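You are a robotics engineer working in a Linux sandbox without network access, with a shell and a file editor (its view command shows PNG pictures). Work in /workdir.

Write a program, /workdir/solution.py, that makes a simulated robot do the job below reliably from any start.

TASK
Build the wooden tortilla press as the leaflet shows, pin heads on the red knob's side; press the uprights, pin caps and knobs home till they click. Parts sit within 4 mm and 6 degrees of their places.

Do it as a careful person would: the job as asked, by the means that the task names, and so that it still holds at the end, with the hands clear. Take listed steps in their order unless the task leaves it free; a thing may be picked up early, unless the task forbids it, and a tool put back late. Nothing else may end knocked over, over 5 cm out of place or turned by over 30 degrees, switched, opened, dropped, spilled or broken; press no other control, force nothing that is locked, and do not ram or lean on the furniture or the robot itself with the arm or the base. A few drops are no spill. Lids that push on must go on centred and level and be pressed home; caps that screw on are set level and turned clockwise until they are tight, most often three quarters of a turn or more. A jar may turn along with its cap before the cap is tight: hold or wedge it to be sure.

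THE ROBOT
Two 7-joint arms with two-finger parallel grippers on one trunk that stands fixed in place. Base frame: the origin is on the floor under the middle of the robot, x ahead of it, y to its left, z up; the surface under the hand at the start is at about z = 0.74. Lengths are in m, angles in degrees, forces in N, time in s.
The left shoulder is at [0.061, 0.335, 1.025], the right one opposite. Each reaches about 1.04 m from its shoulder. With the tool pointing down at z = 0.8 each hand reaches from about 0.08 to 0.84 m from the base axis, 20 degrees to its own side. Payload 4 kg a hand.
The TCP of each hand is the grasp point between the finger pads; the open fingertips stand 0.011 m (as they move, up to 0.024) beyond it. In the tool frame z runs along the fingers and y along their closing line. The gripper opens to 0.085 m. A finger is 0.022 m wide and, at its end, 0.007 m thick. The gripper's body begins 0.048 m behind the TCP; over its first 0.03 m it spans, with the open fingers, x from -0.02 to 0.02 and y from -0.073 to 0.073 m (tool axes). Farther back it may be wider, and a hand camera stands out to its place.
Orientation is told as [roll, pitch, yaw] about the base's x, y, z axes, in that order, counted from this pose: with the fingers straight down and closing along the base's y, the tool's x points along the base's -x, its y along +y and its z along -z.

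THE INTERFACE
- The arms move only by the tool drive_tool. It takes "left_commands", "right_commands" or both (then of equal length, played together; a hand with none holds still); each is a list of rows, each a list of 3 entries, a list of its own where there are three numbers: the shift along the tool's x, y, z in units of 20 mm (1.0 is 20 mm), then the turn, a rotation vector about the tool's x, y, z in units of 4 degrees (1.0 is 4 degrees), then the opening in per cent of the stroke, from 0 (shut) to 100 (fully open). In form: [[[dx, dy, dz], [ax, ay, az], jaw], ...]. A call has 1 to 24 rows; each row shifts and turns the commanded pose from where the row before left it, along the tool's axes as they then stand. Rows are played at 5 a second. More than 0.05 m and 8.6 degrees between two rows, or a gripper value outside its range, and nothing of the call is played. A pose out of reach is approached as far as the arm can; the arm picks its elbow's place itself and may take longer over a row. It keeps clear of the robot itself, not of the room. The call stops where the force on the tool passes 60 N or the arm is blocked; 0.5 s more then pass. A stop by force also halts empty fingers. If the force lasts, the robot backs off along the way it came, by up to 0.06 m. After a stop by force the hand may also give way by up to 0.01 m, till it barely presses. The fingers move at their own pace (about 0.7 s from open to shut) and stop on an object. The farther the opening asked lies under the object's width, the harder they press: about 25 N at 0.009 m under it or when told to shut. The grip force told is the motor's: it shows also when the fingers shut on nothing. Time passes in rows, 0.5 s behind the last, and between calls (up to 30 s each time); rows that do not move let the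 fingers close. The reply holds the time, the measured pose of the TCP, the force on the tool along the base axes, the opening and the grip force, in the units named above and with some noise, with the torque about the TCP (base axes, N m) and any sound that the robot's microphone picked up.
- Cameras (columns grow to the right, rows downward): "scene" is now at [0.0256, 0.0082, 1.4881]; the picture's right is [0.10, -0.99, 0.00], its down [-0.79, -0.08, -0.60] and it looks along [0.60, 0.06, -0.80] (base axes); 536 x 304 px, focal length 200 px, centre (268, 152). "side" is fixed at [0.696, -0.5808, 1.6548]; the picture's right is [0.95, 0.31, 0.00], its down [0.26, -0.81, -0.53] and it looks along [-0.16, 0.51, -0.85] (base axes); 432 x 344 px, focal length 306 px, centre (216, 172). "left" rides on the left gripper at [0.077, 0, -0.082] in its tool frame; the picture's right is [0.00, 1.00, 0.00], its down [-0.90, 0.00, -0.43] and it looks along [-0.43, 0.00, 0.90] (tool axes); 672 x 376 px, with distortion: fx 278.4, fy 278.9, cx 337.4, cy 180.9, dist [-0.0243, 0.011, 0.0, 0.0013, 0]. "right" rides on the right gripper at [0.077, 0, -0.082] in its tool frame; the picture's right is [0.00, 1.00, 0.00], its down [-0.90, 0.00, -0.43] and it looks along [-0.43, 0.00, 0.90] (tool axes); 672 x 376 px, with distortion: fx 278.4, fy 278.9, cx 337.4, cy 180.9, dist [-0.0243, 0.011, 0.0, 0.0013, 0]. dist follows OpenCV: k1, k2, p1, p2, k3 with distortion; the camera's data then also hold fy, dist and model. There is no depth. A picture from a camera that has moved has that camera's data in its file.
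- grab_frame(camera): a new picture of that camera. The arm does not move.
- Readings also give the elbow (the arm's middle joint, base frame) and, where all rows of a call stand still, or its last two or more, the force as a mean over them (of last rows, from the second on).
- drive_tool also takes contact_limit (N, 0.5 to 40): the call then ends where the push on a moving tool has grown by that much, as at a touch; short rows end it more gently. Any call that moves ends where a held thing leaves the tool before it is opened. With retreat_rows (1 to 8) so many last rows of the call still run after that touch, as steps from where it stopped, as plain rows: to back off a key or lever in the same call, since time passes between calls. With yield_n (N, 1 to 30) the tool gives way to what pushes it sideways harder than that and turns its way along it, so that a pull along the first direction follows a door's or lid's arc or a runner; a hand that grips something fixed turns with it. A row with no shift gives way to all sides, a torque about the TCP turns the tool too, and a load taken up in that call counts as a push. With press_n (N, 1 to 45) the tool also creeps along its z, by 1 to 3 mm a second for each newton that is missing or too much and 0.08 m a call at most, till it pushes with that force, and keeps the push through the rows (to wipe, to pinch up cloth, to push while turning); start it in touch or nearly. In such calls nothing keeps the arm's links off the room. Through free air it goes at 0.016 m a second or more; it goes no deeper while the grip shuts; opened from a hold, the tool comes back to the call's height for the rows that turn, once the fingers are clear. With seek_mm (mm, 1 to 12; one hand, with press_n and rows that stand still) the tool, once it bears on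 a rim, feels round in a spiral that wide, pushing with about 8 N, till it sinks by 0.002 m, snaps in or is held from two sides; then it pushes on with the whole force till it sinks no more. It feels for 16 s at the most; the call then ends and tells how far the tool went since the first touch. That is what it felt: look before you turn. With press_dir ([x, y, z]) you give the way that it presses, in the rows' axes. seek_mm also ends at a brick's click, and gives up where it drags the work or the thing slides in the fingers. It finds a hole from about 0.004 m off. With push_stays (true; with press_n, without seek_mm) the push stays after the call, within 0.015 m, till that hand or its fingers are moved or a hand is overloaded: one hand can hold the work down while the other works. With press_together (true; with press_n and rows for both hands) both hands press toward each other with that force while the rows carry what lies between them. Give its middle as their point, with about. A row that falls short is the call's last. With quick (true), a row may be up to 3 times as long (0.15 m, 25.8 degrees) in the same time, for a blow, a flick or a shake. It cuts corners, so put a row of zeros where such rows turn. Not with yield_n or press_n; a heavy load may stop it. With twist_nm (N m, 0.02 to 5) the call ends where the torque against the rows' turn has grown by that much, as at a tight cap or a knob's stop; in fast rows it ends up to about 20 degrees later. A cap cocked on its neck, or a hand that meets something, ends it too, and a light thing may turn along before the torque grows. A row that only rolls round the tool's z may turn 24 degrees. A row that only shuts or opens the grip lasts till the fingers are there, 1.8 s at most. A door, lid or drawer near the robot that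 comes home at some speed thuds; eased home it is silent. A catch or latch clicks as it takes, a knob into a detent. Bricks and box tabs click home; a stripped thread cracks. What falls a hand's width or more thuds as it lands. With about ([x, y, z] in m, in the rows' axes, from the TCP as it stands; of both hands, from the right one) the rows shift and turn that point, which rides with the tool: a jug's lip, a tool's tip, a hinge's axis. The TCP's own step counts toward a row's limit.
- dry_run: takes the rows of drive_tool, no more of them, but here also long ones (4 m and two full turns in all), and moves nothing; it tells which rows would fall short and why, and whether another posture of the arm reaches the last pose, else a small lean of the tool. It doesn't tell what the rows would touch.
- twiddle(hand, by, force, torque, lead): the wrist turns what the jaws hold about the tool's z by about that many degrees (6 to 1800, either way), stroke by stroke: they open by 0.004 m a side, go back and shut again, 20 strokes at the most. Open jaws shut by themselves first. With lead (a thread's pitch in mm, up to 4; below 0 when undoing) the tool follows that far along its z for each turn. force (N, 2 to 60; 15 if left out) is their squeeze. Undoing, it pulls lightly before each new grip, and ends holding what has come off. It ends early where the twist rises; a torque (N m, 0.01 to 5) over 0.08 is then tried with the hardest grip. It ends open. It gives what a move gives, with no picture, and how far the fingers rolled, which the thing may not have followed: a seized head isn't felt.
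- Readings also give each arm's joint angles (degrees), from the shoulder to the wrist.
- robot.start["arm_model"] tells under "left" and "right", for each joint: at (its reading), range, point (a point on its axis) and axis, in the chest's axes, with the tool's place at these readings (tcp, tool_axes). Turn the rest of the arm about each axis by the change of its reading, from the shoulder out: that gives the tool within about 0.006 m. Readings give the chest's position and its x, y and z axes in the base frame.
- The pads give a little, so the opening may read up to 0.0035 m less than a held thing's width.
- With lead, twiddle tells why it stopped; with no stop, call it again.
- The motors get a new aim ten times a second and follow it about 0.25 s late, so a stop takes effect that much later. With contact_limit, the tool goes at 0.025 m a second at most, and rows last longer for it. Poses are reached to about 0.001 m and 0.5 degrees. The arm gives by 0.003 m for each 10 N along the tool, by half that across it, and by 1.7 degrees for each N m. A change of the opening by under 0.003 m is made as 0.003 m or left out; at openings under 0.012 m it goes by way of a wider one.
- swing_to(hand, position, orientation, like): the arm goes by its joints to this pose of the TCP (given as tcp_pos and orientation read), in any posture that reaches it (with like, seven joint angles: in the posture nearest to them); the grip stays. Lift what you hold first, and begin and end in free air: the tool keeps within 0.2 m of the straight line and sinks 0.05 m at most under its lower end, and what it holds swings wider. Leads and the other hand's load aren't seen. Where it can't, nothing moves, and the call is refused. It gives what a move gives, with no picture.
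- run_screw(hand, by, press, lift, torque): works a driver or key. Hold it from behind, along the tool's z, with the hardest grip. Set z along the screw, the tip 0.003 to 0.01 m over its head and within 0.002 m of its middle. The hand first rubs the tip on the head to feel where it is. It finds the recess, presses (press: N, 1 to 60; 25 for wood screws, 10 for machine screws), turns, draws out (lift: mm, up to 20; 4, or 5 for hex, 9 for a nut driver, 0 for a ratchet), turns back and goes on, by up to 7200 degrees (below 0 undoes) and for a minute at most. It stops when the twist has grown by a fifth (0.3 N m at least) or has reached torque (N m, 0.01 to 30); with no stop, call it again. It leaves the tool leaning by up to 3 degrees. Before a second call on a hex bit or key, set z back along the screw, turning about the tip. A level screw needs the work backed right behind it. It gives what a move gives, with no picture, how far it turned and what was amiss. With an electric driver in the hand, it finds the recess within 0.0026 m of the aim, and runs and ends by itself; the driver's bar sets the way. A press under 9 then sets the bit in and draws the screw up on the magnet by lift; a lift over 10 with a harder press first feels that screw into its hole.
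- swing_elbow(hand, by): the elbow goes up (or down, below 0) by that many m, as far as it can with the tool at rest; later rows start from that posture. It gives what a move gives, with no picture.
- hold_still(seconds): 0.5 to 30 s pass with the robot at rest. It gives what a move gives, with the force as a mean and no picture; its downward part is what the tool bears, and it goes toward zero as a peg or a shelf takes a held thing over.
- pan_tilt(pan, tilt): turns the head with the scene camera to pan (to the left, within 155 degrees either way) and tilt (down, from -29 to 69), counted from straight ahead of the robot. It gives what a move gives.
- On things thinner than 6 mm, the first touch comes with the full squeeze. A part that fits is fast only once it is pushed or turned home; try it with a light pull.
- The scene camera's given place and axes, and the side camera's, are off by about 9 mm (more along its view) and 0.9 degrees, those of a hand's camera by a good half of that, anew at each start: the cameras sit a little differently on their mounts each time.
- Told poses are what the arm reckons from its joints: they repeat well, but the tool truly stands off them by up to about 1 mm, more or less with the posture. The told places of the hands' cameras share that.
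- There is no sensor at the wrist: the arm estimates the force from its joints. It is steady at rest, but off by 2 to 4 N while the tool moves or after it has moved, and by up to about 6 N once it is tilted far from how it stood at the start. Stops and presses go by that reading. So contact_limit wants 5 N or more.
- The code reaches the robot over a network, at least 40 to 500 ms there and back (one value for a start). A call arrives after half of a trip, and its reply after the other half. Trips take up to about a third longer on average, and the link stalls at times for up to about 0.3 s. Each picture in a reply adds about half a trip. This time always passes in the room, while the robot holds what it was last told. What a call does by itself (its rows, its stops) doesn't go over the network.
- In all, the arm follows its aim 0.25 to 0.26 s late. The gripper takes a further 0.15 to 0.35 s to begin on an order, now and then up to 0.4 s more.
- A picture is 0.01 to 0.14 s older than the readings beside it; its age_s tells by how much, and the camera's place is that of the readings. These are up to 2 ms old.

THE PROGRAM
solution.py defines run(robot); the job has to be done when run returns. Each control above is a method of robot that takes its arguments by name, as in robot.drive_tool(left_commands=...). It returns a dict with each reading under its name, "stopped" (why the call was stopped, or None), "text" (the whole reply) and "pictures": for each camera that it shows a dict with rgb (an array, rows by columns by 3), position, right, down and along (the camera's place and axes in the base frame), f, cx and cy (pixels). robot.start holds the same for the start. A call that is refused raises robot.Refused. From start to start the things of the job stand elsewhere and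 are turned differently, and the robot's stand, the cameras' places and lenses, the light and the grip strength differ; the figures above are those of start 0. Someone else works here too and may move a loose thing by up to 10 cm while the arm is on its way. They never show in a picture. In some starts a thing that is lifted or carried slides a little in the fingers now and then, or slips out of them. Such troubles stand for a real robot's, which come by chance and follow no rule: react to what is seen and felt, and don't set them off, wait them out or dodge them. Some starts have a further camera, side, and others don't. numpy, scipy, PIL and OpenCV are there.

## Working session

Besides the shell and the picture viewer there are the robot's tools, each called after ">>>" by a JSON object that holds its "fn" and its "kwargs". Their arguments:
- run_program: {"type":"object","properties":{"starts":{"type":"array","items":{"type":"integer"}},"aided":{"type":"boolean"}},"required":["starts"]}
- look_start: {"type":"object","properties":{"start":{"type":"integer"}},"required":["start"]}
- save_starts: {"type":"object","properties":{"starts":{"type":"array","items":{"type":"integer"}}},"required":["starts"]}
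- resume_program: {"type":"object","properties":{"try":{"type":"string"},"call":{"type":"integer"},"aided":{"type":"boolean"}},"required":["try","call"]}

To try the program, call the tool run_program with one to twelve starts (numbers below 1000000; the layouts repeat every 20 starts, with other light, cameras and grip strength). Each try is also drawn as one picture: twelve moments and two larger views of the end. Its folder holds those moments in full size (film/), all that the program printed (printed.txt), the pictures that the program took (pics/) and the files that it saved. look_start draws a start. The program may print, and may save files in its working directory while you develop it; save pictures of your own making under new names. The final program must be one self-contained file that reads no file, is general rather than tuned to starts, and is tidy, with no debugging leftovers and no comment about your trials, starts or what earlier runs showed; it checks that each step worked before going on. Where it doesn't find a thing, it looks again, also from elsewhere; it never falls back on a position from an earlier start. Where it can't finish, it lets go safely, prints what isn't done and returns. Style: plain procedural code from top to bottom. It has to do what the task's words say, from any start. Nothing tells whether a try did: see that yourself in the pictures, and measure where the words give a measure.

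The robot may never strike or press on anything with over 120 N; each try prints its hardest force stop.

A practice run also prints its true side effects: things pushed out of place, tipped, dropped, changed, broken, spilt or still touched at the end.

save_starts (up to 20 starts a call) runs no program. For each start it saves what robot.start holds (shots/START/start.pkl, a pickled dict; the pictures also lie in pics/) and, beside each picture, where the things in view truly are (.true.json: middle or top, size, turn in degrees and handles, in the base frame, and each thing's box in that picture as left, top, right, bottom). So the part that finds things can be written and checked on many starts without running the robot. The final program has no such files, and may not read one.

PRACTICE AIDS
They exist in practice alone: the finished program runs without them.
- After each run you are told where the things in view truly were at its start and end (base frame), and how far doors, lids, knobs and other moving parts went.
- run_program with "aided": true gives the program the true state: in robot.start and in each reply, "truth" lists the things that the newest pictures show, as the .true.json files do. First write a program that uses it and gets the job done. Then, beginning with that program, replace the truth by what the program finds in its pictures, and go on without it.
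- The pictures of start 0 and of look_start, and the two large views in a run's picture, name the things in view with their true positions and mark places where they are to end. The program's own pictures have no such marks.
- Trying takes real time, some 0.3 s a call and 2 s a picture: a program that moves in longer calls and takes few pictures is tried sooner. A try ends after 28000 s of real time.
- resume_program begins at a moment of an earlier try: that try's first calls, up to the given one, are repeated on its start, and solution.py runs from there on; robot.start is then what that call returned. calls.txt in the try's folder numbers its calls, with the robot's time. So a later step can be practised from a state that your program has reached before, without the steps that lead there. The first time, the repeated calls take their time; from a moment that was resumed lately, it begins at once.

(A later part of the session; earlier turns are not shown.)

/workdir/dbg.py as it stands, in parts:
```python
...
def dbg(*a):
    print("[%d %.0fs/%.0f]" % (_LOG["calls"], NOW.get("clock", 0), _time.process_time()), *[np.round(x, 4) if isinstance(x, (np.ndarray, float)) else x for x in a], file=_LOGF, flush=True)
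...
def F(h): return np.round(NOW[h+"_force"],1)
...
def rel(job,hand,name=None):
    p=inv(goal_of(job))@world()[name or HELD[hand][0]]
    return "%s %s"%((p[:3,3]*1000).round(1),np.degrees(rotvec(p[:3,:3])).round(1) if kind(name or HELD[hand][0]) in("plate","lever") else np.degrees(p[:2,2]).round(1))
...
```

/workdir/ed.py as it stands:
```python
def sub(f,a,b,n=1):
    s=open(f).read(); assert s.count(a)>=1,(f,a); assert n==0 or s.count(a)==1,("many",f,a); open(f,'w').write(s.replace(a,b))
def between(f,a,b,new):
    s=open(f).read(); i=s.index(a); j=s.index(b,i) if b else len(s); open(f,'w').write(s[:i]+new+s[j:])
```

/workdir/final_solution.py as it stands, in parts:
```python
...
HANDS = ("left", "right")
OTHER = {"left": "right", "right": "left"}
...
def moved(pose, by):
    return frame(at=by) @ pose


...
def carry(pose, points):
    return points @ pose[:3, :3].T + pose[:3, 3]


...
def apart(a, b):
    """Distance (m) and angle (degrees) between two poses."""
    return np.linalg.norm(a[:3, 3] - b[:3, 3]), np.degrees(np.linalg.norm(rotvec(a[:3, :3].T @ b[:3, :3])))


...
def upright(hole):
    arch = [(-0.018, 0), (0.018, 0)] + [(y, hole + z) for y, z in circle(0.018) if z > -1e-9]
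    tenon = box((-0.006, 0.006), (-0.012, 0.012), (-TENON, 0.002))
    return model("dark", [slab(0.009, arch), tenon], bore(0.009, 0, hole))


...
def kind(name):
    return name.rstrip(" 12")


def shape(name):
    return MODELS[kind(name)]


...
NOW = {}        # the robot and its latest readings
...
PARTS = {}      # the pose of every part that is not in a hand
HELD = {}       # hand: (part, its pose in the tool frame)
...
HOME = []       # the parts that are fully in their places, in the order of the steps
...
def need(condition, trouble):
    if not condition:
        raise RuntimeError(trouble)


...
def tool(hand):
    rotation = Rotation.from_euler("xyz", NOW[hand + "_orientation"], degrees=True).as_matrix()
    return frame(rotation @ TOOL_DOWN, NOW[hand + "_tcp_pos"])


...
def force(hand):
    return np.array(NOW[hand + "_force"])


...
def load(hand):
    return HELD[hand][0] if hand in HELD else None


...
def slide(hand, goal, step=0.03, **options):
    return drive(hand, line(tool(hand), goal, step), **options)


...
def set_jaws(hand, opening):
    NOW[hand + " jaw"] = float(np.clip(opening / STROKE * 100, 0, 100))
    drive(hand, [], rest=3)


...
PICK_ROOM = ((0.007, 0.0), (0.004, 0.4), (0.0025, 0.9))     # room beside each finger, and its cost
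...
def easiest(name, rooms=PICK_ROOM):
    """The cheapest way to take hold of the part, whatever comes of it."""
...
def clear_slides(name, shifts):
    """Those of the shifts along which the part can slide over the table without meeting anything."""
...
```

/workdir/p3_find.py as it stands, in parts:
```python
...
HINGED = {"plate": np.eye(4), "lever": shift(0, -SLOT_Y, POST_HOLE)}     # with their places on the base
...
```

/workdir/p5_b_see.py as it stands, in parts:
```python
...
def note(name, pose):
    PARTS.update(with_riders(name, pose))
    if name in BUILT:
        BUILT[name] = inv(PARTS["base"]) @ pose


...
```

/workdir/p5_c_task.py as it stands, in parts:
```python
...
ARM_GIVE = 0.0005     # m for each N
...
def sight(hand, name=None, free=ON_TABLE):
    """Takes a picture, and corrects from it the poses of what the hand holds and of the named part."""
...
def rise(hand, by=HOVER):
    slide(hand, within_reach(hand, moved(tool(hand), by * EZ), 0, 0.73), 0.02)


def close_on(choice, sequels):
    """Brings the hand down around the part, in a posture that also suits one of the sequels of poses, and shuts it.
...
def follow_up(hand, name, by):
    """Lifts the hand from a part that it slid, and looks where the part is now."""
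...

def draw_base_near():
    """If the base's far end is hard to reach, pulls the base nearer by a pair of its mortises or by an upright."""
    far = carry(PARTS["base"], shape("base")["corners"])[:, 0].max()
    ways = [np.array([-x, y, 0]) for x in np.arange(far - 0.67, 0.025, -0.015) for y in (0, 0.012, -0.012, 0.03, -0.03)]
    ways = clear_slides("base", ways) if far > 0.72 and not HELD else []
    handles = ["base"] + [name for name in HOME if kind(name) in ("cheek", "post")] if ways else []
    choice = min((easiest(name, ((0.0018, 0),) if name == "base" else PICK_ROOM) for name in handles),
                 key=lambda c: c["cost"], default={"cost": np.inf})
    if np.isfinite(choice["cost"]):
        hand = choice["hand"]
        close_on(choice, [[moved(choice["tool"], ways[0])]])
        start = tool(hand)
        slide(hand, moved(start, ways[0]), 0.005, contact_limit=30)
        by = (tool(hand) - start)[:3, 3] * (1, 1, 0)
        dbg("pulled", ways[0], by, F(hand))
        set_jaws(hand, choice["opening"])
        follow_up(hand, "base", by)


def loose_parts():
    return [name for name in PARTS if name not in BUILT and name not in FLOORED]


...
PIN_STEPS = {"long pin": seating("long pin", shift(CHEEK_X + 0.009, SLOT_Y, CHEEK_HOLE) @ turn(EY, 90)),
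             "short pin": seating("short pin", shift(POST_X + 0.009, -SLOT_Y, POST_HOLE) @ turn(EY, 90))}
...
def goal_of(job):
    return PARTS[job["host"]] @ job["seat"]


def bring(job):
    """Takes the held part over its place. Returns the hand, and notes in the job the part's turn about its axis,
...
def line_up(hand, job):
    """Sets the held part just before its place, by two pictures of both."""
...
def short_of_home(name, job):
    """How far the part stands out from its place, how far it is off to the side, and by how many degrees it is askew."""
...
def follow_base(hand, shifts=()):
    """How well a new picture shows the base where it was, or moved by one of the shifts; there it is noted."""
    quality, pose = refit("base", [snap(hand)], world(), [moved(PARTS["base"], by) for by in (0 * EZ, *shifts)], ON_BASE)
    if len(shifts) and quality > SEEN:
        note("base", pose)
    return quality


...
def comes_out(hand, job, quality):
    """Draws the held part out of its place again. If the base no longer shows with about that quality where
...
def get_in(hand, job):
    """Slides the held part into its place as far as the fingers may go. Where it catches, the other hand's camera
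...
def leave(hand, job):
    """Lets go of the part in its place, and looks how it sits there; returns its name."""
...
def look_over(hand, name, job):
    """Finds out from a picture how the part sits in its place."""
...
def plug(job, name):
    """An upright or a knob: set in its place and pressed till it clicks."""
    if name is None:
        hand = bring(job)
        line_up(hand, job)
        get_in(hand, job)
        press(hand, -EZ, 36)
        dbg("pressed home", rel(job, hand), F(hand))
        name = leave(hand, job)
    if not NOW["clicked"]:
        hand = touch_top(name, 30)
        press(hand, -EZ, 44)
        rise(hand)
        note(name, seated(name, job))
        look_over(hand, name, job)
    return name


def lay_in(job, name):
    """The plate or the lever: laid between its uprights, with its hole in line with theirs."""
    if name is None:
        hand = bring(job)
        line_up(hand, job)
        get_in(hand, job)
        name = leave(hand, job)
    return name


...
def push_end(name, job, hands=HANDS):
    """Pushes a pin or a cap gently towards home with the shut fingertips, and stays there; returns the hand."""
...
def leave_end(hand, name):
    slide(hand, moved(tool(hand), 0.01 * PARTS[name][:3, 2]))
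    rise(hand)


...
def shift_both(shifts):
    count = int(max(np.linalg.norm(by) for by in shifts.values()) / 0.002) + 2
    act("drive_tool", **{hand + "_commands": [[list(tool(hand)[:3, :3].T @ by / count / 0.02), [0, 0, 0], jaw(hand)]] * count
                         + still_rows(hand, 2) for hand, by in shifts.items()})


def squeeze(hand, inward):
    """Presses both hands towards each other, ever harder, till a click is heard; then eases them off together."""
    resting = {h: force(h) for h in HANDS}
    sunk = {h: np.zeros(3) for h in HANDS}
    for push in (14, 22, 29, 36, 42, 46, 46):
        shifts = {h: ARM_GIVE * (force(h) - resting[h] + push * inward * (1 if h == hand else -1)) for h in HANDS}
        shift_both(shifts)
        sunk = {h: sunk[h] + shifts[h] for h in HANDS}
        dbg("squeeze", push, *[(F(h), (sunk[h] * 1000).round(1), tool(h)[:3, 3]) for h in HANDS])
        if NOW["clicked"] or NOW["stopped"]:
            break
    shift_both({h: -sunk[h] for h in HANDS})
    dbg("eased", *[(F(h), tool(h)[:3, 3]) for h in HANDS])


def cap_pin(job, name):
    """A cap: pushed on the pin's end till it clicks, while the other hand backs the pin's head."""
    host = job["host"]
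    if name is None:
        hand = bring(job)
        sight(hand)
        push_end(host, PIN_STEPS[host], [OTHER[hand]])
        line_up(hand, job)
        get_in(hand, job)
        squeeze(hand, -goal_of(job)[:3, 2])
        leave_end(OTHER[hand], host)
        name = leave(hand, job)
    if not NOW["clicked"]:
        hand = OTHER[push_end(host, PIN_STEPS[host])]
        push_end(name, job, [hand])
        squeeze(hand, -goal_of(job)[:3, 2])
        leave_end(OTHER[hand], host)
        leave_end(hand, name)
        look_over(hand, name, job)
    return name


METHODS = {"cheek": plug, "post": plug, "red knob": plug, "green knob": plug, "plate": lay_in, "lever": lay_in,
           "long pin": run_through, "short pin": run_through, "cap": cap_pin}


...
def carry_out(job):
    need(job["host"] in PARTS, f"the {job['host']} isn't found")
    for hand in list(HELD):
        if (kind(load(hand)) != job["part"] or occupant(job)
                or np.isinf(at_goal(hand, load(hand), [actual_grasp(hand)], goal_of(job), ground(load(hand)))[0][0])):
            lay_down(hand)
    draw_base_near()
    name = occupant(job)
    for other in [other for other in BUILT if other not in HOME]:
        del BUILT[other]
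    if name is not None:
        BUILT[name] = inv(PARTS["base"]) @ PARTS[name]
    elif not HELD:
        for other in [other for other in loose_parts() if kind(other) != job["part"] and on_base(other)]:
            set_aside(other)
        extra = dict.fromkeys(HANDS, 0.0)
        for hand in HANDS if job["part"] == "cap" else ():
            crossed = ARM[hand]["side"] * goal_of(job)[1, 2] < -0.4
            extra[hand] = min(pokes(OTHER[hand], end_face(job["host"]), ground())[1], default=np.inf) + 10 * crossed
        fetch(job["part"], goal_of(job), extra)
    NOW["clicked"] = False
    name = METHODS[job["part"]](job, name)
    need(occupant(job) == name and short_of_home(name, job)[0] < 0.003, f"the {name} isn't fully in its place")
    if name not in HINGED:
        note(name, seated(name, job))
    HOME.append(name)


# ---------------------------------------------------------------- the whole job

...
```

```bash
cd /workdir && cat p2_fit.py && cat t65.py
```

```text
# ---------------------------------------------------------------- pictures and edge fitting

CAMERA_AXES = np.array([[0, 1, 0], [-0.9026, 0, -0.4305], [-0.4305, 0, 0.9026]]).T
MOUNT = {hand: frame(CAMERA_AXES, (0.077, 0, -0.0811)) for hand in HANDS}
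WIDE = 12       # pixels; edges that may be farther off than this are matched all together


def make_view(hand, picture, tools, gaps):
    """A picture without lens distortion, with the places of both hands when it was taken."""
    lens = np.array([[picture["f"], 0, picture["cx"]], [0, picture.get("fy", picture["f"]), picture["cy"]], [0, 0, 1]])
    height, width = picture["rgb"].shape[:2]
    maps = cv2.initUndistortRectifyMap(lens, np.array(picture.get("dist", np.zeros(5)), float), None, lens,
                                       (width, height), cv2.CV_32FC1)
    rgb = cv2.remap(np.asarray(picture["rgb"], np.float32), *maps, cv2.INTER_CUBIC, borderMode=cv2.BORDER_REPLICATE)
    rgb = np.clip(rgb, 0, 255)
    red, green, blue = np.moveaxis(cv2.GaussianBlur(rgb, (0, 0), 0.6), 2, 0) + 15
    tones = np.dstack([np.sqrt((red + 2 * green + blue) / 400) * 2, 1.5 * np.log(red / green), 0.7 * np.log(blue / green)])
    return {"hand": hand, "lens": lens, "rgb": rgb, "tones": tones, "tools": tools, "gaps": gaps,
            "sway": freedom((0.0002,) * 3, (0, 0, 0))}


def camera(view):
    return view["tools"][view["hand"]] @ MOUNT[view["hand"]]


def project(view, points):
    """Pixels of points in the base frame, and the points in the camera's frame."""
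    local = carry(inv(camera(view)), points)
    return (local / np.maximum(local[..., 2:], 0.005)) @ view["lens"][:2].T, local


def inside(view, pixels, border):
    height, width = view["rgb"].shape[:2]
    return ((pixels > border) & (pixels < (width - 1 - border, height - 1 - border))).all(-1)


def hand_solids(view):
    if "hands" not in view:
        view["hands"] = [(view["tools"][hand], solid(points)) for hand in HANDS
                         for points in finger_bodies(view["gaps"][hand]) + HAND_BODIES[:1 if hand == view["hand"] else None]]
    return view["hands"]


def hidden(points, eye, bodies, grow):
    """Which points lie behind one of the placed solids, when these are grown by so much."""
    result = np.zeros(len(points), bool)
    rays = unit(points - eye)
    for pose, body in bodies:
        towards = carry(pose, body["middle"]) - eye
        near = np.flatnonzero(~result & (towards @ towards - (rays @ towards) ** 2 < (body["radius"] + abs(grow)) ** 2))
        if len(near):
            normals = body["planes"][:, :3] @ pose[:3, :3].T
            offsets = body["planes"][:, 3] - normals @ pose[:3, 3] - grow
            here, there = points[near] @ normals.T + offsets, eye @ normals.T + offsets
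            cut = here / np.where(np.abs(here - there) < 1e-12, 1e-12, here - there)
            enter = np.where(here > 0, np.where(there > 0, np.inf, cut), 0).max(1)
            result[near] = enter < np.where((there > 0) & (here <= 0), cut, 1).min(1)
    return result


def placed_solids(poses, names):
    return [(poses[name], body) for name in names for body in shape(name)["solids"]]


def visible_edges(view, name, poses):
    """Indices of the part's edge samples that the view shows."""
    part, eye = shape(name), camera(view)[:3, 3]
    towards = unit(carry(inv(poses[name]), eye) - part["at"])
    one, two = (part["n1"] * towards).sum(1), (part["n2"] * towards).sum(1)
    outline, across = one * two < 0, np.abs((part["along"] * towards).sum(1)) < 0.93
    index = np.flatnonzero(across & (outline | (part["sharp"] & (np.minimum(one, two) > 0.2))))
    points = carry(poses[name], part["at"][index])
    pixels, local = project(view, points)
    keep = inside(view, pixels, 5) & (local[:, 2] > 0.03)
    index, points = index[keep], points[keep]
    keep = ~hidden(points, eye, placed_solids(poses, [n for n in poses if n != "leaflet" or n == name]), -0.0003)
    index, points = index[keep], points[keep]
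    return index[~hidden(points, eye, hand_solids(view), 0.0012)]


def match_edges(view, points, along, reach):
    """Looks across each edge for the picture's edge: its offset in pixels, its strength, and
    how that offset changes as the point moves."""
    pixels, local = project(view, points)
    tangent = unit(project(view, points + 0.0005 * along)[0] - pixels)
    normal = tangent @ [[0, 1], [-1, 0]]
    steps = np.arange(-reach - 1.5, reach + 1.51, 0.5)
    profile = 0
    for side in (-1, 0, 1):
        spots = pixels[:, None] + steps[:, None] * normal[:, None] + side * tangent[:, None]
        profile = profile + cv2.remap(view["tones"], spots.astype(np.float32), None, cv2.INTER_LINEAR,
                                      borderMode=cv2.BORDER_REPLICATE) / 3
    slope = np.linalg.norm(profile[:, 4:] + profile[:, 3:-1] - profile[:, 1:-3] - profile[:, :-4], axis=2) / 3
    steps, before, here, after = steps[3:-3], slope[:, :-2], slope[:, 1:-1], slope[:, 2:]
    peaks = np.where((here >= before) & (here > after), here, 0)
    likely = np.exp(-(steps / reach) ** 2)
    if reach > WIDE:
        shifts = normal @ np.vstack([circle(radius, 6 * radius + 1) for radius in range(reach)]).T
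        votes = np.take_along_axis(np.minimum(here, 0.12), np.round(2 * (shifts - steps[0])).astype(int), 1).sum(0)
        likely = np.exp(-((steps - shifts[:, votes.argmax(), None]) / 2.5) ** 2)
    best = np.arange(len(points)), np.argmax(peaks * likely, axis=1)
    fine = 0.25 * (before - after)[best] / np.minimum((before - 2 * here + after)[best], -1e-6)
    scaled = normal * np.diag(view["lens"])[:2] / local[:, 2:]
    change = np.column_stack([scaled, -(scaled * local[:, :2]).sum(1) / local[:, 2]]) @ camera(view)[:3, :3].T
    return steps[best[1]] + np.clip(fine, -0.5, 0.5), peaks[best], change


def freedom(shifts, degrees, axes=np.eye(3)):
    """The twists that a fit may use, each as large as its expected error."""
    twists = np.zeros((6, 6))
    twists[:3, :3], twists[3:, 3:] = axes * shifts, axes * np.radians(degrees)
    return twists


def fit(views, poses, groups, reaches=(5, 4, 3, 2, 2, 1.5), mounts=None):
    """Moves each group of parts, given as (names, freedom), until its edges lie on those of the
    pictures, each of which may be off by its sway. With mounts (a freedom), the cameras' seats are corrected too.
    Returns the new poses and, for each group, how many edge points were found and how many sought."""
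    poses = dict(poses)
    size = 6 * (len(groups) + 2 + len(views))
    total, shown = np.zeros(size), {}
    for step, reach in enumerate(reaches):
        system, pull = np.eye(size), -total
        found = np.zeros((len(groups), 2))
        pivots = [carry(poses[names[0]], shape(names[0])["middle"]) for names, _ in groups]
        for v, view in enumerate(views):
            lens_pose = camera(view)
            seat, sway = 6 * (len(groups) + HANDS.index(view["hand"])), 6 * (len(groups) + 2 + v)
            swayed = twisted(np.eye(4), view["sway"] @ total[sway:sway + 6], pivots[0])
            for g, (names, free) in enumerate(groups):
                for name in names:
                    if step % 2 == 0:
                        shown[v, name] = visible_edges(view, name, poses)
                    index = shown[v, name]
                    if len(index) == 0:
                        continue
                    points = carry(swayed @ poses[name], shape(name)["at"][index])
                    offset, strength, change = match_edges(view, points, shape(name)["along"][index] @ poses[name][:3, :3].T, reach)
                    rows = np.zeros((len(index), size))
                    rows[:, 6 * g:6 * g + 6] = np.hstack([change, np.cross(points - pivots[g], change)]) @ free
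                    if mounts is not None:
                        local = change @ lens_pose[:3, :3]
                        rows[:, seat:seat + 6] = -np.hstack([local, np.cross(carry(inv(lens_pose), points), local)]) @ mounts
                    rows[:, sway:sway + 6] = np.hstack([change, np.cross(points - pivots[0], change)]) @ view["sway"]
                    weight = np.clip((strength - 0.015) / 0.06, 0, 1) / (1 + (offset / (0.3 * reach)) ** 2) / reach ** 2
                    system += rows.T @ (rows * weight[:, None])
                    pull = pull + rows.T @ (weight * offset)
                    found[g] += np.sum((strength > 0.03) & (np.abs(offset) < 1)), len(index)
        change = np.linalg.solve(system, pull)
        total += change
        for g, (names, free) in enumerate(groups):
            for name in names:
                poses[name] = twisted(poses[name], free @ change[6 * g:6 * g + 6], pivots[g])
        for k, hand in enumerate(HANDS if mounts is not None else ()):
            seat = 6 * (len(groups) + k)
            MOUNT[hand] = MOUNT[hand] @ twisted(np.eye(4), mounts @ change[seat:seat + 6], np.zeros(3))
    return poses, found
"all two-view grip checks: error of the result against the truth"
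from dev import *
import re
for d in sys.argv[1:]:
    log=open(d+'/log.txt').read()
    GREEN.update(ld(sorted(glob.glob(d+'/ck*.pkl'))[0])['GREEN'])
    for m in re.finditer(r'\] (?:grip )?across [^\n]* (\d+)\n',log):
        k=int(m.group(1)); vs=[vw(d[5:],k-1),vw(d[5:],k)]; W=state_of(vs[0]); h=vs[0]['hand']; n=load(h)
        if n is None: continue
        q0,p0=refit(n,vs,W,[W[n]],grip_freedom(h)); q,p=slid_pose(h,vs)
        T=[x for v in vs for x in v['d']['r']['truth'] if NAMES.get(x['name'])==kind(n)]
        if not T: continue
        T=min(T,key=lambda x:np.linalg.norm(carry(p,shape(n)['middle'])-x['centre']))
        f=lambda p:'%.1f mm %.0f deg'%(1000*np.linalg.norm(carry(p,shape(n)['middle'])-T['centre']),np.degrees(np.arccos(min(p[2,2],1)))-T['tilt'])
        print(d[5:],k,n,'%.2f -> %.2f'%(q0,q),f(p0),'->',f(p) if q>q0 else 'kept',flush=True)
```

```bash
cd /workdir && cat p3_find.py
```

```text
# ---------------------------------------------------------------- finding parts

# Shades of each material, as middle and spread of log(r / g), log(r * b / g ** 2) and log(g),
# all counted from the table's own green.
SHADES = {
    "table": [((0.01, 0.01, -0.1), (0.035, 0.035, 0.35)), ((0.07, 0.12, 0.2), (0.025, 0.04, 0.15))],
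    "wood": [((0.52, 0.34, -0.45), (0.06, 0.07, 0.3)), ((0.36, 0.40, 0.0), (0.06, 0.045, 0.2))],
    "dark": [((0.45, 0.38, -1.0), (0.06, 0.06, 0.22)), ((0.36, 0.38, -0.7), (0.05, 0.04, 0.15))],
    "pale": [((0.31, 0.17, 0.05), (0.04, 0.04, 0.25))],
    "white": [((0.16, 0.28, 0.3), (0.035, 0.03, 0.22))],
    "brass": [((0.44, -0.32, -0.3), (0.07, 0.12, 0.35)), ((0.2, -0.05, 0.5), (0.07, 0.1, 0.17))],
    "steel": [((0.19, 0.29, -0.1), (0.04, 0.04, 0.4))],
    "red": [((1.1, 1.08, -0.8), (0.17, 0.16, 0.4))],
    "green": [((-0.52, -0.92, -0.15), (0.12, 0.2, 0.35))],
}
MATERIALS = list(SHADES)
SEARCH_CORNER, SEARCH_SIZE = np.array([0.15, -0.75]), np.array([0.95, 1.55])
SOCKETS = [shift(x, SOCKET_Y, 0) for x in SOCKET_X]
PIN_HOLES = [shift(x, -0.005, -0.022) for x in SOCKET_X[2:]]
RESTING = {"cheek": (turn(EY, 90), turn(EX, 90), np.eye(4)), "post": (turn(EY, 90), turn(EX, 90), np.eye(4)),
           "cap": (np.eye(4), turn(EX, 90), turn(EX, 180)),
           "red knob": (np.eye(4), turn(EX, 78), turn(EX, 180)), "green knob": (np.eye(4), turn(EX, 65), turn(EX, 180)),
           "long pin": (turn(EX, 86),), "short pin": (turn(EX, 85),)}
ROUND = ("cap", "red knob", "green knob", "long pin", "short pin")
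HINGED = {"plate": np.eye(4), "lever": shift(0, -SLOT_Y, POST_HOLE)}     # with their places on the base
FLOORED = ("base", "block", "board", "leaflet")
GREEN = {}      # hand: the table's colour as its camera last saw it


def likeness(view):
    """For each material, how well each pixel suits it, from 0 to 1."""
    if "likeness" not in view:
        logs = np.log(cv2.GaussianBlur(view["rgb"], (0, 0), 0.8) + 8)
        tint = np.dstack([logs[..., 0] - logs[..., 1], logs[..., 0] + logs[..., 2] - 2 * logs[..., 1], logs[..., 1]])
        green = tint[(tint[..., 0] < -0.05) & (tint[..., 0] > -0.35) & (tint[..., 1] < -0.12) & (tint[..., 2] > 3.9)]
        if len(green) > 0.06 * tint[..., 0].size or view["hand"] not in GREEN:
            GREEN[view["hand"]] = np.median(green, axis=0) if len(green) else np.median(tint, axis=(0, 1))
        tint -= GREEN[view["hand"]]
        off = [np.min([(((tint - np.float32(middle)) / np.float32(spread)) ** 2).sum(2) for middle, spread in shades], axis=0)
               for shades in SHADES.values()]
        view["likeness"] = (1 / (1 + (np.array(off) / 10) ** 2)).astype(np.float16)
    return view["likeness"]


def paint(canvas, view, corners, value):
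    pixels, local = project(view, corners)
    if local[:, 2].max() > 0.02:
        cv2.fillConvexPoly(canvas, cv2.convexHull(np.clip(pixels, -9999, 9999).round().astype(np.int32)), value)


def expected(view, poses, level=9.0):
    """The material that each pixel should show, as far as things are known; -1 where it tells nothing,
    as on the hands and on things above the level."""
    canvas = np.full(view["rgb"].shape[:2], -1 if "outline" in TABLE else 0, np.int16)
    if "outline" in TABLE:
        outline = TABLE["outline"] - 0.012 * unit(TABLE["outline"] - TABLE["outline"].mean(0))
        rim = np.linspace(outline, np.roll(outline, 1, axis=0), 30).reshape(-1, 3)
        ahead = project(view, rim)[1][:, 2] > 0.03
        if ahead.any():
            paint(canvas, view, rim[ahead], 0)
    for height, name in sorted((carry(pose, shape(n)["middle"])[2] * (n != "leaflet"), n) for n, pose in poses.items()):
        value = -1 if name == "leaflet" or height > level else MATERIALS.index(shape(name)["colour"])
        for body in shape(name)["solids"]:
            corners = body["corners"] + 0.15 * (name == "leaflet") * (body["corners"] - body["middle"])
            paint(canvas, view, carry(poses[name], corners), value)
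    for pose, body in hand_solids(view):
        paint(canvas, view, carry(pose, body["corners"]), -1)
    return canvas


def evidence(view, colour, poses, level=9.0):
    """For each pixel, how much better the colour explains it than what is known; and whether it tells at all."""
    known, like = expected(view, poses, level), likeness(view)
    lead = like[MATERIALS.index(colour)].astype(np.float32) - np.take_along_axis(like, np.maximum(known, 0)[None], 0)[0]
    return np.dstack([lead * (known >= 0), known >= 0]).astype(np.float32)


def from_above(views, maps, corner, cells, cell, levels):
    """The mean of the views' maps over a level grid, taken at each of the heights."""
    total = 0
    for view, image in zip(views, maps):
        lens = view["lens"] @ inv(camera(view))[:3]
        for z in levels:
            warp = lens @ [[0, cell, corner[0]], [cell, 0, corner[1]], [0, 0, z], [0, 0, 1]]
            ahead = warp[2, 0] * np.arange(cells[1]) + warp[2, 1] * np.arange(cells[0])[:, None] + warp[2, 2] > 0.03
            total = total + ahead[..., None] * cv2.warpPerspective(image, warp, (cells[1], cells[0]),
                                                                   flags=cv2.INTER_LINEAR | cv2.WARP_INVERSE_MAP)
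    return total[..., 0] / (total[..., 1] + 0.3 * len(levels))


def find_table(views):
    """Notes the outline of the green top."""
    TABLE.pop("outline", None)
    maps = [np.dstack([likeness(view)[0] * (expected(view, {}) == 0), expected(view, {}) == 0]).astype(np.float32) for view in views]
    green = from_above(views, maps, SEARCH_CORNER, (SEARCH_SIZE / 0.004).astype(int), 0.004, [TABLE["z"]]) > 0.4
    green = cv2.morphologyEx(green.astype(np.uint8), cv2.MORPH_OPEN, np.ones((5, 5)))
    hull = cv2.convexHull(np.argwhere(green).astype(np.int32))[:, 0] * 0.004 + SEARCH_CORNER
    TABLE["outline"] = np.column_stack([hull, np.full(len(hull), TABLE["z"])])


def footprint(name, pose, cell):
    """A template of what the part covers from above, about its middle, with a rim that counts against it."""
    half = int(np.linalg.norm(shape(name)["size"]) / 2 / cell) + 4
    mask = np.zeros((2 * half + 1, 2 * half + 1), np.uint8)
    for body in shape(name)["solids"]:
        cells = ((body["corners"] - shape(name)["middle"]) @ pose[:2, :3].T / cell + half)[:, ::-1]
        cv2.fillConvexPoly(mask, cv2.convexHull((cells * 16).round().astype(np.int32)), 1, shift=4)
    return (1.3 * mask - 0.3 * cv2.dilate(mask, np.ones((5, 5)))).astype(np.float32) / mask.sum()


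def patches(views, maps, zone):
    """The spots where the colour shows within the zone, the largest first: the middle of each, and its box."""
    cells = np.ceil((zone[1] - zone[0]) / 0.005).astype(int)
    lead = np.max([from_above(views, maps, zone[0], cells, 0.005, [TABLE["z"] + z]) for z in (0.012, 0.04, 0.07)], axis=0)
    spots = (cv2.blur(lead.astype(np.float32), (2, 2)) > 0.17).astype(np.uint8)
    count, labels, boxes, _ = cv2.connectedComponentsWithStats(cv2.dilate(spots, np.ones((9, 9))))
    weights, *moments = (np.bincount(labels.ravel(), ((spots * lead ** 2 + 1e-9) * by).ravel(), count) for by in (1, *np.indices(cells)))
    return [(zone[0] + 0.005 * np.array(moments)[:, k] / weights[k], zone[0] + 0.005 * np.cumsum(boxes[k, :4].reshape(2, 2), 0)[:, ::-1])
            for k in 1 + np.argsort(-weights[1:])]


def guesses(name, views, maps, top, zone, count):
    """Poses in which the part would rest on something and cover the most of its colour."""
    part, found = shape(name), []
    cell = 0.005 if part["size"][:2].min() > 0.1 else 0.0025
    for corner, far in [zone] if name in FLOORED else [patch[1] for patch in patches(views, maps, zone)[:4]]:
        cells = np.ceil((far - corner) / cell).astype(int)
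        spots = corner + cell * np.indices(cells).transpose(1, 2, 0)
        support = cv2.medianBlur(height_at(top, spots), 5)
        for rest in RESTING.get(kind(name), [np.eye(4)]):
            corners = (part["corners"] - part["middle"]) @ rest[:3, :3].T
            under, height = -corners[:, 2].min(), np.ptp(corners[:, 2])
            plain = kind(name) in ROUND and abs(rest[2, 2]) > 0.99
            yaws = np.linspace(0, 360, 1 if plain else 2 * int(np.clip(np.ptp(corners[:, :2]) * 200, 12, 45)), endpoint=False)
            yaws = yaws[np.abs(yaws - 270) < 45] if name == "leaflet" else yaws
            turned = [turn(EZ, yaw) @ rest for yaw in yaws]
            for level in TABLE["z"] + np.array([0.002, 0.03, 0.06]):
                carried = np.abs(support - level) < 0.015
                if not carried.any():
                    continue
                shares = np.array([0.0] if name == "leaflet" else [0.3] if name == "plate" else [0.3, 0.6, 0.9])
                lead = from_above(views, maps, corner, cells, cell, level + height * shares).astype(np.float32)
                scores = carried * np.array([cv2.filter2D(lead, -1, footprint(name, pose, cell), borderType=cv2.BORDER_CONSTANT)
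                                             for pose in turned])
                for _ in range(count):
                    k, i, j = np.unravel_index(scores.argmax(), scores.shape)
                    place = frame(at=np.append(spots[i, j], support[i, j] + under))
                    found.append((scores[k, i, j] * np.sqrt(np.prod(np.ptp(corners[:, :2], axis=0))),
                                  place @ turned[k] @ frame(at=-part["middle"])))
                    scores[np.abs((yaws - yaws[k] + 180) % 360 - 180) < 22, max(i - 4, 0):i + 5, max(j - 4, 0):j + 5] = 0
    found.sort(key=lambda f: -f[0])
    return [pose for score, pose in found[:2 * count] if score > 0.3 * max(found[0][0], 0.002)]


def clearance(name, points):
    """About how far points in the part's frame are outside it; below 0 within it."""
    return np.min([(points @ body["planes"][:, :3].T + body["planes"][:, 3]).max(1) for body in shape(name)["solids"]], axis=0)


def probes(name, rim, chance):
    """Points within the part and in a rim around it, counted from its middle, and what each counts for."""
    points = chance.uniform(-1, 1, (6000, 3)) * (shape(name)["size"] / 2 + rim)
    out = clearance(name, points + shape(name)["middle"])
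    return np.vstack([points[out < 0][:120], points[(out > 0.3 * rim) & (out < rim)][:120]]), np.repeat([1, -0.5], 120) / 120


def tumbles(name, views, maps, top, spot, count=6):
    """Poses of any tilt near the spot, in which the part fills the space where its colour shows from all sides."""
    size, chance = np.linalg.norm(shape(name)["size"]), np.random.default_rng(0)
    cell, half = 0.0012 + size / 80, 0.03 + 0.6 * size
    corner, cells = np.append(spot[:2] - half, TABLE["z"] - cell), (int(2 * half / cell),) * 2
    levels = np.arange(corner[2], spot[2] + 0.1, cell)
    space = np.stack([from_above(views, maps, corner, cells, cell, [z]) for z in levels], axis=2)
    support = height_at(cv2.erode(top, np.ones((5, 5))), corner[:2] + cell * np.indices(cells).transpose(1, 2, 0))
    space[levels < support[..., None] - 0.001] = -0.5
    points, weights = probes(name, 3 * cell, chance)

    def score(rotations, places):
        at = ((points @ rotations.transpose(0, 2, 1) + places[:, None] - corner) / cell + 0.5).astype(int)
        return space.ravel()[np.ravel_multi_index(np.moveaxis(at, 2, 0), space.shape, mode="clip")] @ weights

    likely = np.maximum(space.ravel().astype(float), 0) ** 3 + 1e-12
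    rotations = Rotation.from_quat(chance.normal(size=(6000, 4))).as_matrix()
    places = corner + cell * np.transpose(np.unravel_index(chance.choice(len(likely), 6000, p=likely / likely.sum()), space.shape))
    places -= (rotations @ points[chance.integers(0, 120, 6000), :, None])[..., 0]
    scores = score(rotations, places)
    for scale in np.geomspace(1, 0.1, 120):
        keep = np.argsort(-scores)[:int(100 + 500 * scale ** 2)]
        rotations, places, scores = rotations[keep], places[keep], scores[keep]
        spread = scale * chance.random((len(keep), 2, 3)) ** 2 * chance.normal(size=(len(keep), 2, 3))
        turned, shifted = rotations @ Rotation.from_rotvec(1.5 * spread[:, 0]).as_matrix(), places + (0.01 + 0.2 * size) * spread[:, 1]
        tried = score(turned, shifted)
        better = tried > scores
        rotations[better], places[better], scores[better] = turned[better], shifted[better], tried[better]
    found = []
    for k in np.argsort(-scores):
        pose = frame(rotations[k], places[k]) @ frame(at=-shape(name)["middle"])
        if len(found) < count and all(unlike(name, pose, other) for other in found):
            found.append(pose)
    return found


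def unlike(name, a, b):
    """Whether two poses of the part differ by more than a fit of its edges would mend."""
    ends = shape(name)["middle"] + np.diag(shape(name)["size"])[2 * (kind(name) in ROUND):] / 2
    return np.linalg.norm(carry(a, ends) - carry(b, ends), axis=1).max() > 0.005


def seats(name, poses):
    """Poses in which the part would stand in the socket block."""
    if "block" not in poses:
        return []
    if name in PIN_SHAFT:
        return [poses["block"] @ hole @ shift(0, 0, PIN_SHAFT[name]) for hole in PIN_HOLES]
    return [poses["block"] @ socket for socket in SOCKETS] if kind(name) in ("cheek", "post") else []


def coverage(name, pose, views, maps):
    """The mean evidence for the part's colour inside its outline."""
    total = np.zeros(2)
    for view, image in zip(views, maps):
        mask = np.zeros(image.shape[:2], np.uint8)
        for body in shape(name)["solids"]:
            paint(mask, view, carry(pose, body["corners"]), 1)
        total += image[mask > 0].sum(0)
    return total[0] / (total[1] + 30)


def slack(name, pose):
    """How far a part that was found by its colour may yet have to move."""
    if name == "lever":
        return freedom((0.004, 0.005, 0.002), (1, 5, 2), pose[:3, :3])
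    if name in FLOORED:
        return freedom((0.005, 0.005, 0), (0, 0, 3)) * (4 if name == "leaflet" else 1)
    if name == "plate":
        return freedom((0.005, 0.005, 0.001), (0.3, 0.3, 3))
    return freedom((0.004, 0.004, 0.001), (1.5, 1.5, 8))


def with_riders(name, pose):
    """The part's pose, and for the base those of all that is built on it."""
    return {name: pose, **{rider: pose @ seat for rider, seat in BUILT.items() if name == "base"}}


def overlaps(name, pose, poses):
    """Whether the part would lie within another one of the same material."""
    return any(np.mean(clearance(other, carry(inv(poses[other]) @ pose, shape(name)["at"])) < 0.001) > 0.5 for other in poses
               if other != name and shape(other)["colour"] == shape(name)["colour"] != "wood")


def judge(name, pose, views, maps, poses, reaches, free=None, likely=False):
    """Fits the part from this pose on; returns how well it then suits the pictures, its name and the pose.
    In a likely pose its colour counts for less, and that of steel, which mirrors what is around it, not at all."""
    group = with_riders(name, pose)
    fitted, ((hits, count),) = fit(views, {**poses, **group}, [(list(group), slack(name, pose) if free is None else free)], reaches)
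    quality = hits / max(count, 1) * hits / (hits + 10)
    if name != "leaflet" and not (likely and name in PIN_SHAFT):
        quality *= np.clip(0.4 + 0.4 * likely + 2 * coverage(name, fitted[name], views, maps), 0, 1)
    return quality * (not overlaps(name, fitted[name], poses)), name, fitted[name]


def search(names, views, poses, zone, reaches=(5, 4, 3, 2, 1.5, 1.5), count=8):
    """The best find of any one of the named parts within the zone: its quality, name and pose."""
    finds, top = [(0, None, None)], heights({} if names[0] in FLOORED else poses)
    for name in {kind(n): n for n in names[::-1]}.values():
        maps = [evidence(view, shape(name)["colour"], poses) for view in views]
        finds += [judge(name, pose, views, maps, poses, reaches, likely=name in PIN_SHAFT) for pose in seats(name, poses)]
        for pose in guesses(name, views, maps, top, zone, count):
            quality, _, pose = judge(name, pose, views, maps, poses, reaches)
            finds.append((quality * (0.75 if shape(name)["colour"] != "dark" and pose[2, 2] < 0.9 else 1), name, pose))
    return max(finds, key=lambda find: find[0])


def hole_shows(name, pose, views, poses):
    """How clearly the views show the cap's hole where this pose has it; below 0 where that end is plain."""
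    part, total = shape(name), 0.0
    for view in views:
        index = visible_edges(view, name, {**poses, name: pose})
        index = index[np.linalg.norm(part["at"][index, :2], axis=1) < 0.005]
        if len(index):
            strength = match_edges(view, carry(pose, part["at"][index]), part["along"][index] @ pose[:3, :3].T, 2)[1]
            total += (strength - 0.08).sum() * (unit(camera(view)[:3, 3] - pose[:3, 3]) @ pose[:3, 2]) ** 2
    return total


def make_out(name, views, poses, spot, hints):
    """The best fit near the spot, however the part may lie there: its quality, name and pose.
    The plate and the lever may lie on wood, where their colour tells nothing."""
    maps, top = [evidence(view, shape(name)["colour"], poses) for view in views], heights(poses)
    zone = spot[:2] + np.outer((-1, 1), (1, 1)) * (0.03 + 0.6 * np.linalg.norm(shape(name)["size"]))
    free, reaches = freedom((0.003,) * 3, (min(0.4 / shape(name)["size"].max(), 12),) * 3), (8, 6, 4, 3, 2, 1.5, 1.5)
    fits = [judge(name, pose, views, maps, poses, reaches, likely=True) for pose in hints
            if np.linalg.norm(carry(pose, shape(name)["middle"]) - spot) < 0.08]
    starts, chance = guesses(name, views, maps, top, zone, 3) + tumbles(name, views, maps, top, spot), np.random.default_rng(0)
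    for stage in range(3):
        fits += [judge(name, pose, views, maps, poses, reaches, free, name in HINGED) for pose in starts]
        fits = sorted((f for f in fits if stage == 0 or not upside_down(name, f[2])), key=lambda f: -f[0])
        if stage == 0:
            starts = [alike for _, _, pose in fits[:2] for alike in look_alikes(name, pose)]
        else:
            starts = [twisted(pose, 0.7 * free @ chance.normal(size=6), carry(pose, shape(name)["middle"])) for _, _, pose in fits[:2] * 4]
    dbg("make out", name, spot, np.array([f[0] for f in fits[:12:2]]).round(2))
    quality, _, pose = fits[0]
    if kind(name) == "cap":
        pose = max(look_alikes(name, pose), key=lambda alike: hole_shows(name, alike, views, poses))
    return quality, name, pose


def refit(name, views, poses, starts, free=None):
    """The quality and the pose of the part's best fit from any of these poses on."""
    others = {n: pose for n, pose in poses.items() if n not in with_riders(name, starts[0])}
    maps = [evidence(view, shape(name)["colour"], others, carry(starts[0], shape(name)["middle"])[2] + 0.002) for view in views]
    fits = [judge(name, pose, views, maps, others, reaches, free, True)
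            for pose in starts for reaches in ((4, 3, 2, 1.5, 1.5), (10, 7, 5, 3, 2, 1.5, 1.5))]
    return max(fits, key=lambda f: f[0])[::2]


def upside_down(name, pose):
    """The plate and the lever don't come to lie so."""
    return name in HINGED and pose[2, 2] < -0.6


def look_alikes(name, pose):
    """The pose, and those that the part's outline can hardly be told from."""
    pivot, yaws, rolls = shape(name)["middle"], (0, 180), (0,)
    if name == "plate":
        pivot, yaws, rolls = 0.01 * EZ, (0, 90, 180, 270), (0, 180)
    elif name == "lever":
        pivot, rolls = pivot * EY, (0, 90, 180, 270)
    elif name not in FLOORED:
        yaws, rolls = (0, 90), (0, 180)
    alikes = [pose @ frame(at=pivot) @ turn(EZ, yaw) @ turn(EY, roll) @ frame(at=-pivot) for yaw in yaws for roll in rolls]
    return [alike for alike in alikes if not upside_down(name, alike)]
```

```bash
cd /workdir && cat > e.py <<'E'
from ed import *
f='p5_c_task.py'
between(f,'def draw_base_near():','def loose_parts():','''def shove(choice, by):
    """Grasps the part and moves it by a level shift, as far as it goes easily. Returns the shift that it made."""
    hand = choice["hand"]
    close_on(choice, [[moved(choice["tool"], by)]])
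    start = tool(hand)
    slide(hand, moved(start, by), 0.005, rest=1, contact_limit=30)
    made = (tool(hand) - start)[:3, 3] * (1, 1, 0)
    dbg("shoved", by, made, F(hand))
    set_jaws(hand, choice["opening"])
    return made


def draw_base_near():
    """If the base's far end is hard to reach, pulls the base nearer by a pair of its mortises or by an upright."""
    far = carry(PARTS["base"], shape("base")["corners"])[:, 0].max()
    ways = [np.array([-x, y, 0]) for x in np.arange(far - 0.67, 0.025, -0.015) for y in (0, 0.012, -0.012, 0.03, -0.03)]
    ways = clear_slides("base", ways) if far > 0.72 and not HELD else []
    handles = ["base"] + [name for name in HOME if kind(name) in ("cheek", "post")] if ways else []
    choice = min((easiest(name, ((0.0018, 0),) if name == "base" else PICK_ROOM) for name in handles),
                 key=lambda c: c["cost"], default={"cost": np.inf})
    if np.isfinite(choice["cost"]):
        follow_up(choice["hand"], "base", shove(choice, ways[0]))


''')
sub(f,'''        dbg("pressed home", rel(job, hand), F(hand))
''','''        dbg("pressed home", rel(job, hand), F(hand))
        need(NOW["clicked"] or short_of_home(load(hand), job)[0] > -0.03, f"the {load(hand)} has missed its place")
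''')
sub(f,'''def lay_in(job, name):''','''def straighten(job, name):
    """Swings the plate or the lever back to the middle by its knob, if that stands off to a side."""
    straight = PARTS["base"] @ HINGED[job["host"]]
    by = (straight @ job["seat"] - PARTS[name])[:3, 3] * (1, 1, 0)
    dbg("off centre", name, by * 1000)
    choice = easiest(name) if abs(by @ straight[:3, 0]) > 0.002 else {"cost": np.inf}
    if np.isfinite(choice["cost"]):
        shove(choice, by)
        rise(choice["hand"])
        note(job["host"], straight)
        note(name, goal_of(job))
        look_over(choice["hand"], name, job)


def lay_in(job, name):''')
sub(f,'''    HOME.append(name)
''','''    HOME.append(name)
    if job["host"] in HINGED:
        straighten(job, name)
''')
sub(f,'''    count = int(max(np.linalg.norm(by) for by in shifts.values()) / 0.002) + 2
''','''    count = min(int(max(np.linalg.norm(by) for by in shifts.values()) / 0.002) + 2, 22)
''')
between(f,'def squeeze(hand, inward):','METHODS = ','''def squeeze(hand, inward):
    """Presses both hands towards each other, ever harder, till a click is heard; then eases them off together.
    Tells whether what lies between them stood firm."""
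    resting, starts = {h: force(h) for h in HANDS}, {h: tool(h) for h in HANDS}
    sunk = {h: np.zeros(3) for h in HANDS}
    for push in (14, 22, 29, 36, 42, 46, 46):
        shifts = {h: ARM_GIVE * (force(h) - resting[h] + push * inward * (1 if h == hand else -1)) for h in HANDS}
        shift_both(shifts)
        sunk = {h: sunk[h] + shifts[h] for h in HANDS}
        firm = sum(apart(starts[h], tool(h))[0] for h in HANDS) < 0.013
        dbg("squeeze", push, *[(F(h), (sunk[h] * 1000).round(1), tool(h)[:3, 3]) for h in HANDS], sum(apart(starts[h], tool(h))[0] for h in HANDS))
        if NOW["clicked"] or NOW["stopped"] or not firm:
            break
    shift_both({h: -sunk[h] for h in HANDS})
    dbg("eased", *[(F(h), tool(h)[:3, 3]) for h in HANDS])
    return firm or NOW["clicked"]


def cap_pin(job, name):
    """A cap: pushed on the pin's end till it clicks, while the other hand backs the pin's head."""
    host = job["host"]
    if name is None:
        hand = bring(job)
        sight(hand)
        push_end(host, PIN_STEPS[host], [OTHER[hand]])
        line_up(hand, job)
        get_in(hand, job)
        firm = squeeze(hand, -goal_of(job)[:3, 2])
        leave_end(OTHER[hand], host)
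        need(firm or not comes_out(hand, job, follow_base(hand)), f"the {load(hand)} has missed the pin")
        name = leave(hand, job)
    if not NOW["clicked"]:
        hand = OTHER[push_end(host, PIN_STEPS[host])]
        push_end(name, job, [hand])
        firm = squeeze(hand, -goal_of(job)[:3, 2])
        leave_end(OTHER[hand], host)
        leave_end(hand, name)
        need(firm, f"the fingers have slid off the {name}")
        look_over(hand, name, job)
    return name


''')
E
python3 e.py && grep -n "squeeze\|eased\|felt\|TROUBLE\|sits\|STEP" runs/033_start66/log.txt | sed -n 1,60p | cut -c1-250
```

```text
38:[68 112s/39] STEP 0 cheek
59:[122 217s/47] felt [ 0.8 -0.1  1.4] [-0.4 -0.2] [1.5 3.2 2.9]
66:[130 228s/47] sits cheek 2 [ 0.  -0.2  0.2] [-0.  0.] cheek 2 err [-0.6 -0.4 -0.5] tilt 0/0
67:[130 228s/47] STEP 1 cheek
93:[180 296s/51] felt [0.2 0.4 0.9] [ 0.3 -0.2] [1.3 1.9 3.2]
100:[188 307s/52] sits cheek 1 [ 0.2 -0.2 -0.5] [-0.  0.] cheek 1 err [-0.7 -0.1 -0.5] tilt 0/0
101:[188 307s/52] STEP 2 plate
122:[239 397s/59] felt [ 0.1 -0.2  1.4] [-0.2  0.1  0.1] [0.2 0.2 0.1]
127:[246 406s/59] sits plate [-0.3 -0.1 -0.3] [-0.   0.1 -0. ] plate err [-0.3 -0.4 -0.5] tilt 0/0
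128:[246 406s/59] STEP 3 long pin
152:[303 487s/63] felt [-0.3  0.2 21. ] [0.2 0.1] [ 1.3  0.7 -2.6]
157:[311 497s/64] sits long pin [ 0.9 -0.3 20.4] [-0.1  0.2] long pin err [-0.4 -1.  -0.9] tilt 89/90
165:[327 518s/65] sits long pin [ 0.2 -0.  -0.1] [0. 0.] long pin err [-0.7 -0.6  1.5] tilt 90/90
166:[327 518s/65] STEP 4 cap
190:[383 609s/73] felt [-1.3  0.4 13.8] [ 0.4 -0.1] [0.8 3.  0.2]
192:[388 615s/73] felt [ 1.  -0.4  9.4] [-0.1  0.2] [-0.9  1.2  0.4]
194:[390 618s/73] felt [1.  1.3 3. ] [ 0.1 -0.1] [-13.9  -1.1   2.6]
196:[393 622s/74] squeeze 14 (array([19.3,  0.4, -5.4]), array([-7. , -0.7, -0. ]), array([0.6712, 0.1972, 0.8179])) (array([-17.9,  -2.1,   3.5]), array([7. , 0.7, 0. ]), array([0.5221, 0.1804, 0.8006]))
197:[394 624s/74] squeeze 22 (array([26. ,  2.6, -2.1]), array([-12.9,  -1.4,  -2.6]), array([0.6717, 0.1985, 0.8181])) (array([-28.2,  -6.1,   4.9]), array([15.6,  1.2,  0.7]), array([0.5238, 0.1829, 0.8007]))
198:[395 626s/74] squeeze 29 (array([24.4,  2.5,  0.6]), array([-19. ,  -1.4,  -3.6]), array([0.6735, 0.1986, 0.8179])) (array([-31.3,  -4.1,   3.3]), array([22.5,  0.1,  2.1]), array([0.528 , 0.1846, 0.8012]))
200:[396 629s/74] squeeze 36 (array([-0.8,  0.3,  0.8]), array([-29.3,  -1.7,  -3.2]), array([0.6747, 0.1987, 0.819 ])) (array([-1.3,  0.4,  1.3]), array([31.3,  0.3,  2.7]), array([0.5356, 0.1867, 0.8032]))
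201:[397 634s/74] eased (array([ 0.1, -0.7,  0.2]), array([0.7043, 0.2013, 0.8218])) (array([ 1.2,  3.1, -1.3]), array([0.5054, 0.185 , 0.7991]))
205:[405 643s/74] TROUBLE the cap 1 isn't in its place
222:[476 762s/93] STEP 4 cap
243:[521 834s/101] felt [-0.8  0.8  2.4] [-0.  -0.2] [-3.5 -0.8  0.8]
246:[524 837s/101] squeeze 14 (array([11.8, -1.7,  0. ]), array([-7. , -0.3, -0. ]), array([0.6716, 0.1933, 0.8132])) (array([-12.4,  -3.8,   2.2]), array([7. , 0.3, 0. ]), array([0.5314, 0.1913, 0.8048]))
247:[525 839s/101] eased (array([ 1.9, -0.1,  0.8]), array([0.6718, 0.1928, 0.8117])) (array([-2. ,  0.5, -0.7]), array([0.5313, 0.1912, 0.8052]))
251:[533 849s/102] sits cap 2 [-0.7  0.5  1. ] [-0.  0.] cap 2 err [-0.1 -0.4  0.4] tilt 90/90
252:[533 849s/102] STEP 5 red knob
268:[565 897s/104] felt [ 0.2 -0.2  2.6] [-0.3  0.2] [-1.1 -0.9  4.3]
276:[573 907s/105] sits red knob [-0.1 -0.4  0.4] [ 0. -0.] red knob err [-1.4 -0.1 -1.5] tilt 0/0
277:[573 907s/105] STEP 6 post
293:[606 958s/107] felt [0.1 0.3 2.2] [ 0.1 -0.1] [ 0.8 -1.3  2.3]
300:[614 968s/108] sits post 1 [ 0.1 -0.1  0. ] [-0.  0.] post 1 err [ 0.8 -0.8  0.1] tilt 0/0
301:[614 968s/108] STEP 7 post
328:[669 1051s/114] felt [ 1.3  0.1 16.7] [-0.2 -0.1] [ 0.7  3.1 -1.3]
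333:[685 1078s/117] felt [ 0.   0.1 16.2] [ 0.2 -0.3] [ 0.4  0.5 -0.9]
341:[694 1091s/118] sits post 2 [ 0.9 -0.1  0.3] [0. 0.] post 2 err [-0.2  0.9  0.7] tilt 0/0
342:[694 1091s/118] STEP 8 lever
357:[724 1143s/124] felt [-0.7  0.5  0.1] [ 0.6 -0.2  0.2] [0.5 1.1 2.2]
362:[731 1151s/124] sits lever [ 0.  -0.3  0.2] [-0.1 -0.   0.2] lever err [-0.1 -1.1  0.7] tilt 0/0
363:[731 1151s/124] STEP 9 short pin
387:[780 1222s/129] felt [ 0.2 -0.3 21.7] [0.  0.2] [ 2.5  1.6 -0.6]
392:[788 1231s/131] sits short pin [ 1.5 -0.6 22.7] [0.2 0.3] short pin err [-0.6 -1.3 -0.8] tilt 90/88
400:[804 1252s/132] sits short pin [ 0.1 -0.4  0.5] [ 0. -0.] short pin err [0.6 0.1 1.2] tilt 90/90
401:[804 1252s/132] STEP 10 cap
438:[895 1409s/145] felt [0.2 0.1 2.5] [-0.3  0.1] [-2.1 -1.5  0.3]
441:[898 1413s/146] squeeze 14 (array([13.9, -1.1, -0.5]), array([-7. , -0.3, -0. ]), array([ 0.6746, -0.0103,  0.8473])) (array([-9.6, -2.3,  3.1]), array([7. , 0.3, 0. ]), array([ 0.5706, -0.0312,  0.8454]))
442:[899 1415s/146] eased (array([0.1, 0.6, 0.8]), array([ 0.6755, -0.0118,  0.8466])) (array([4.4, 0.4, 0. ]), array([ 0.5698, -0.0315,  0.8455]))
446:[907 1424s/146] sits cap 1 [0.  0.1 0.6] [0. 0.] cap 1 err [ 1.4 -0.2  1.1] tilt 89/90
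447:[907 1424s/146] STEP 11 green knob
463:[937 1472s/149] felt [ 0.1 -0.4  1. ] [-0.1 -0.2] [2.9 0.9 3.7]
471:[945 1483s/150] sits green knob [0.2 0.3 0. ] [-1.7 -0.4] green knob err [-1.  -0.   0.5] tilt 1/0
```

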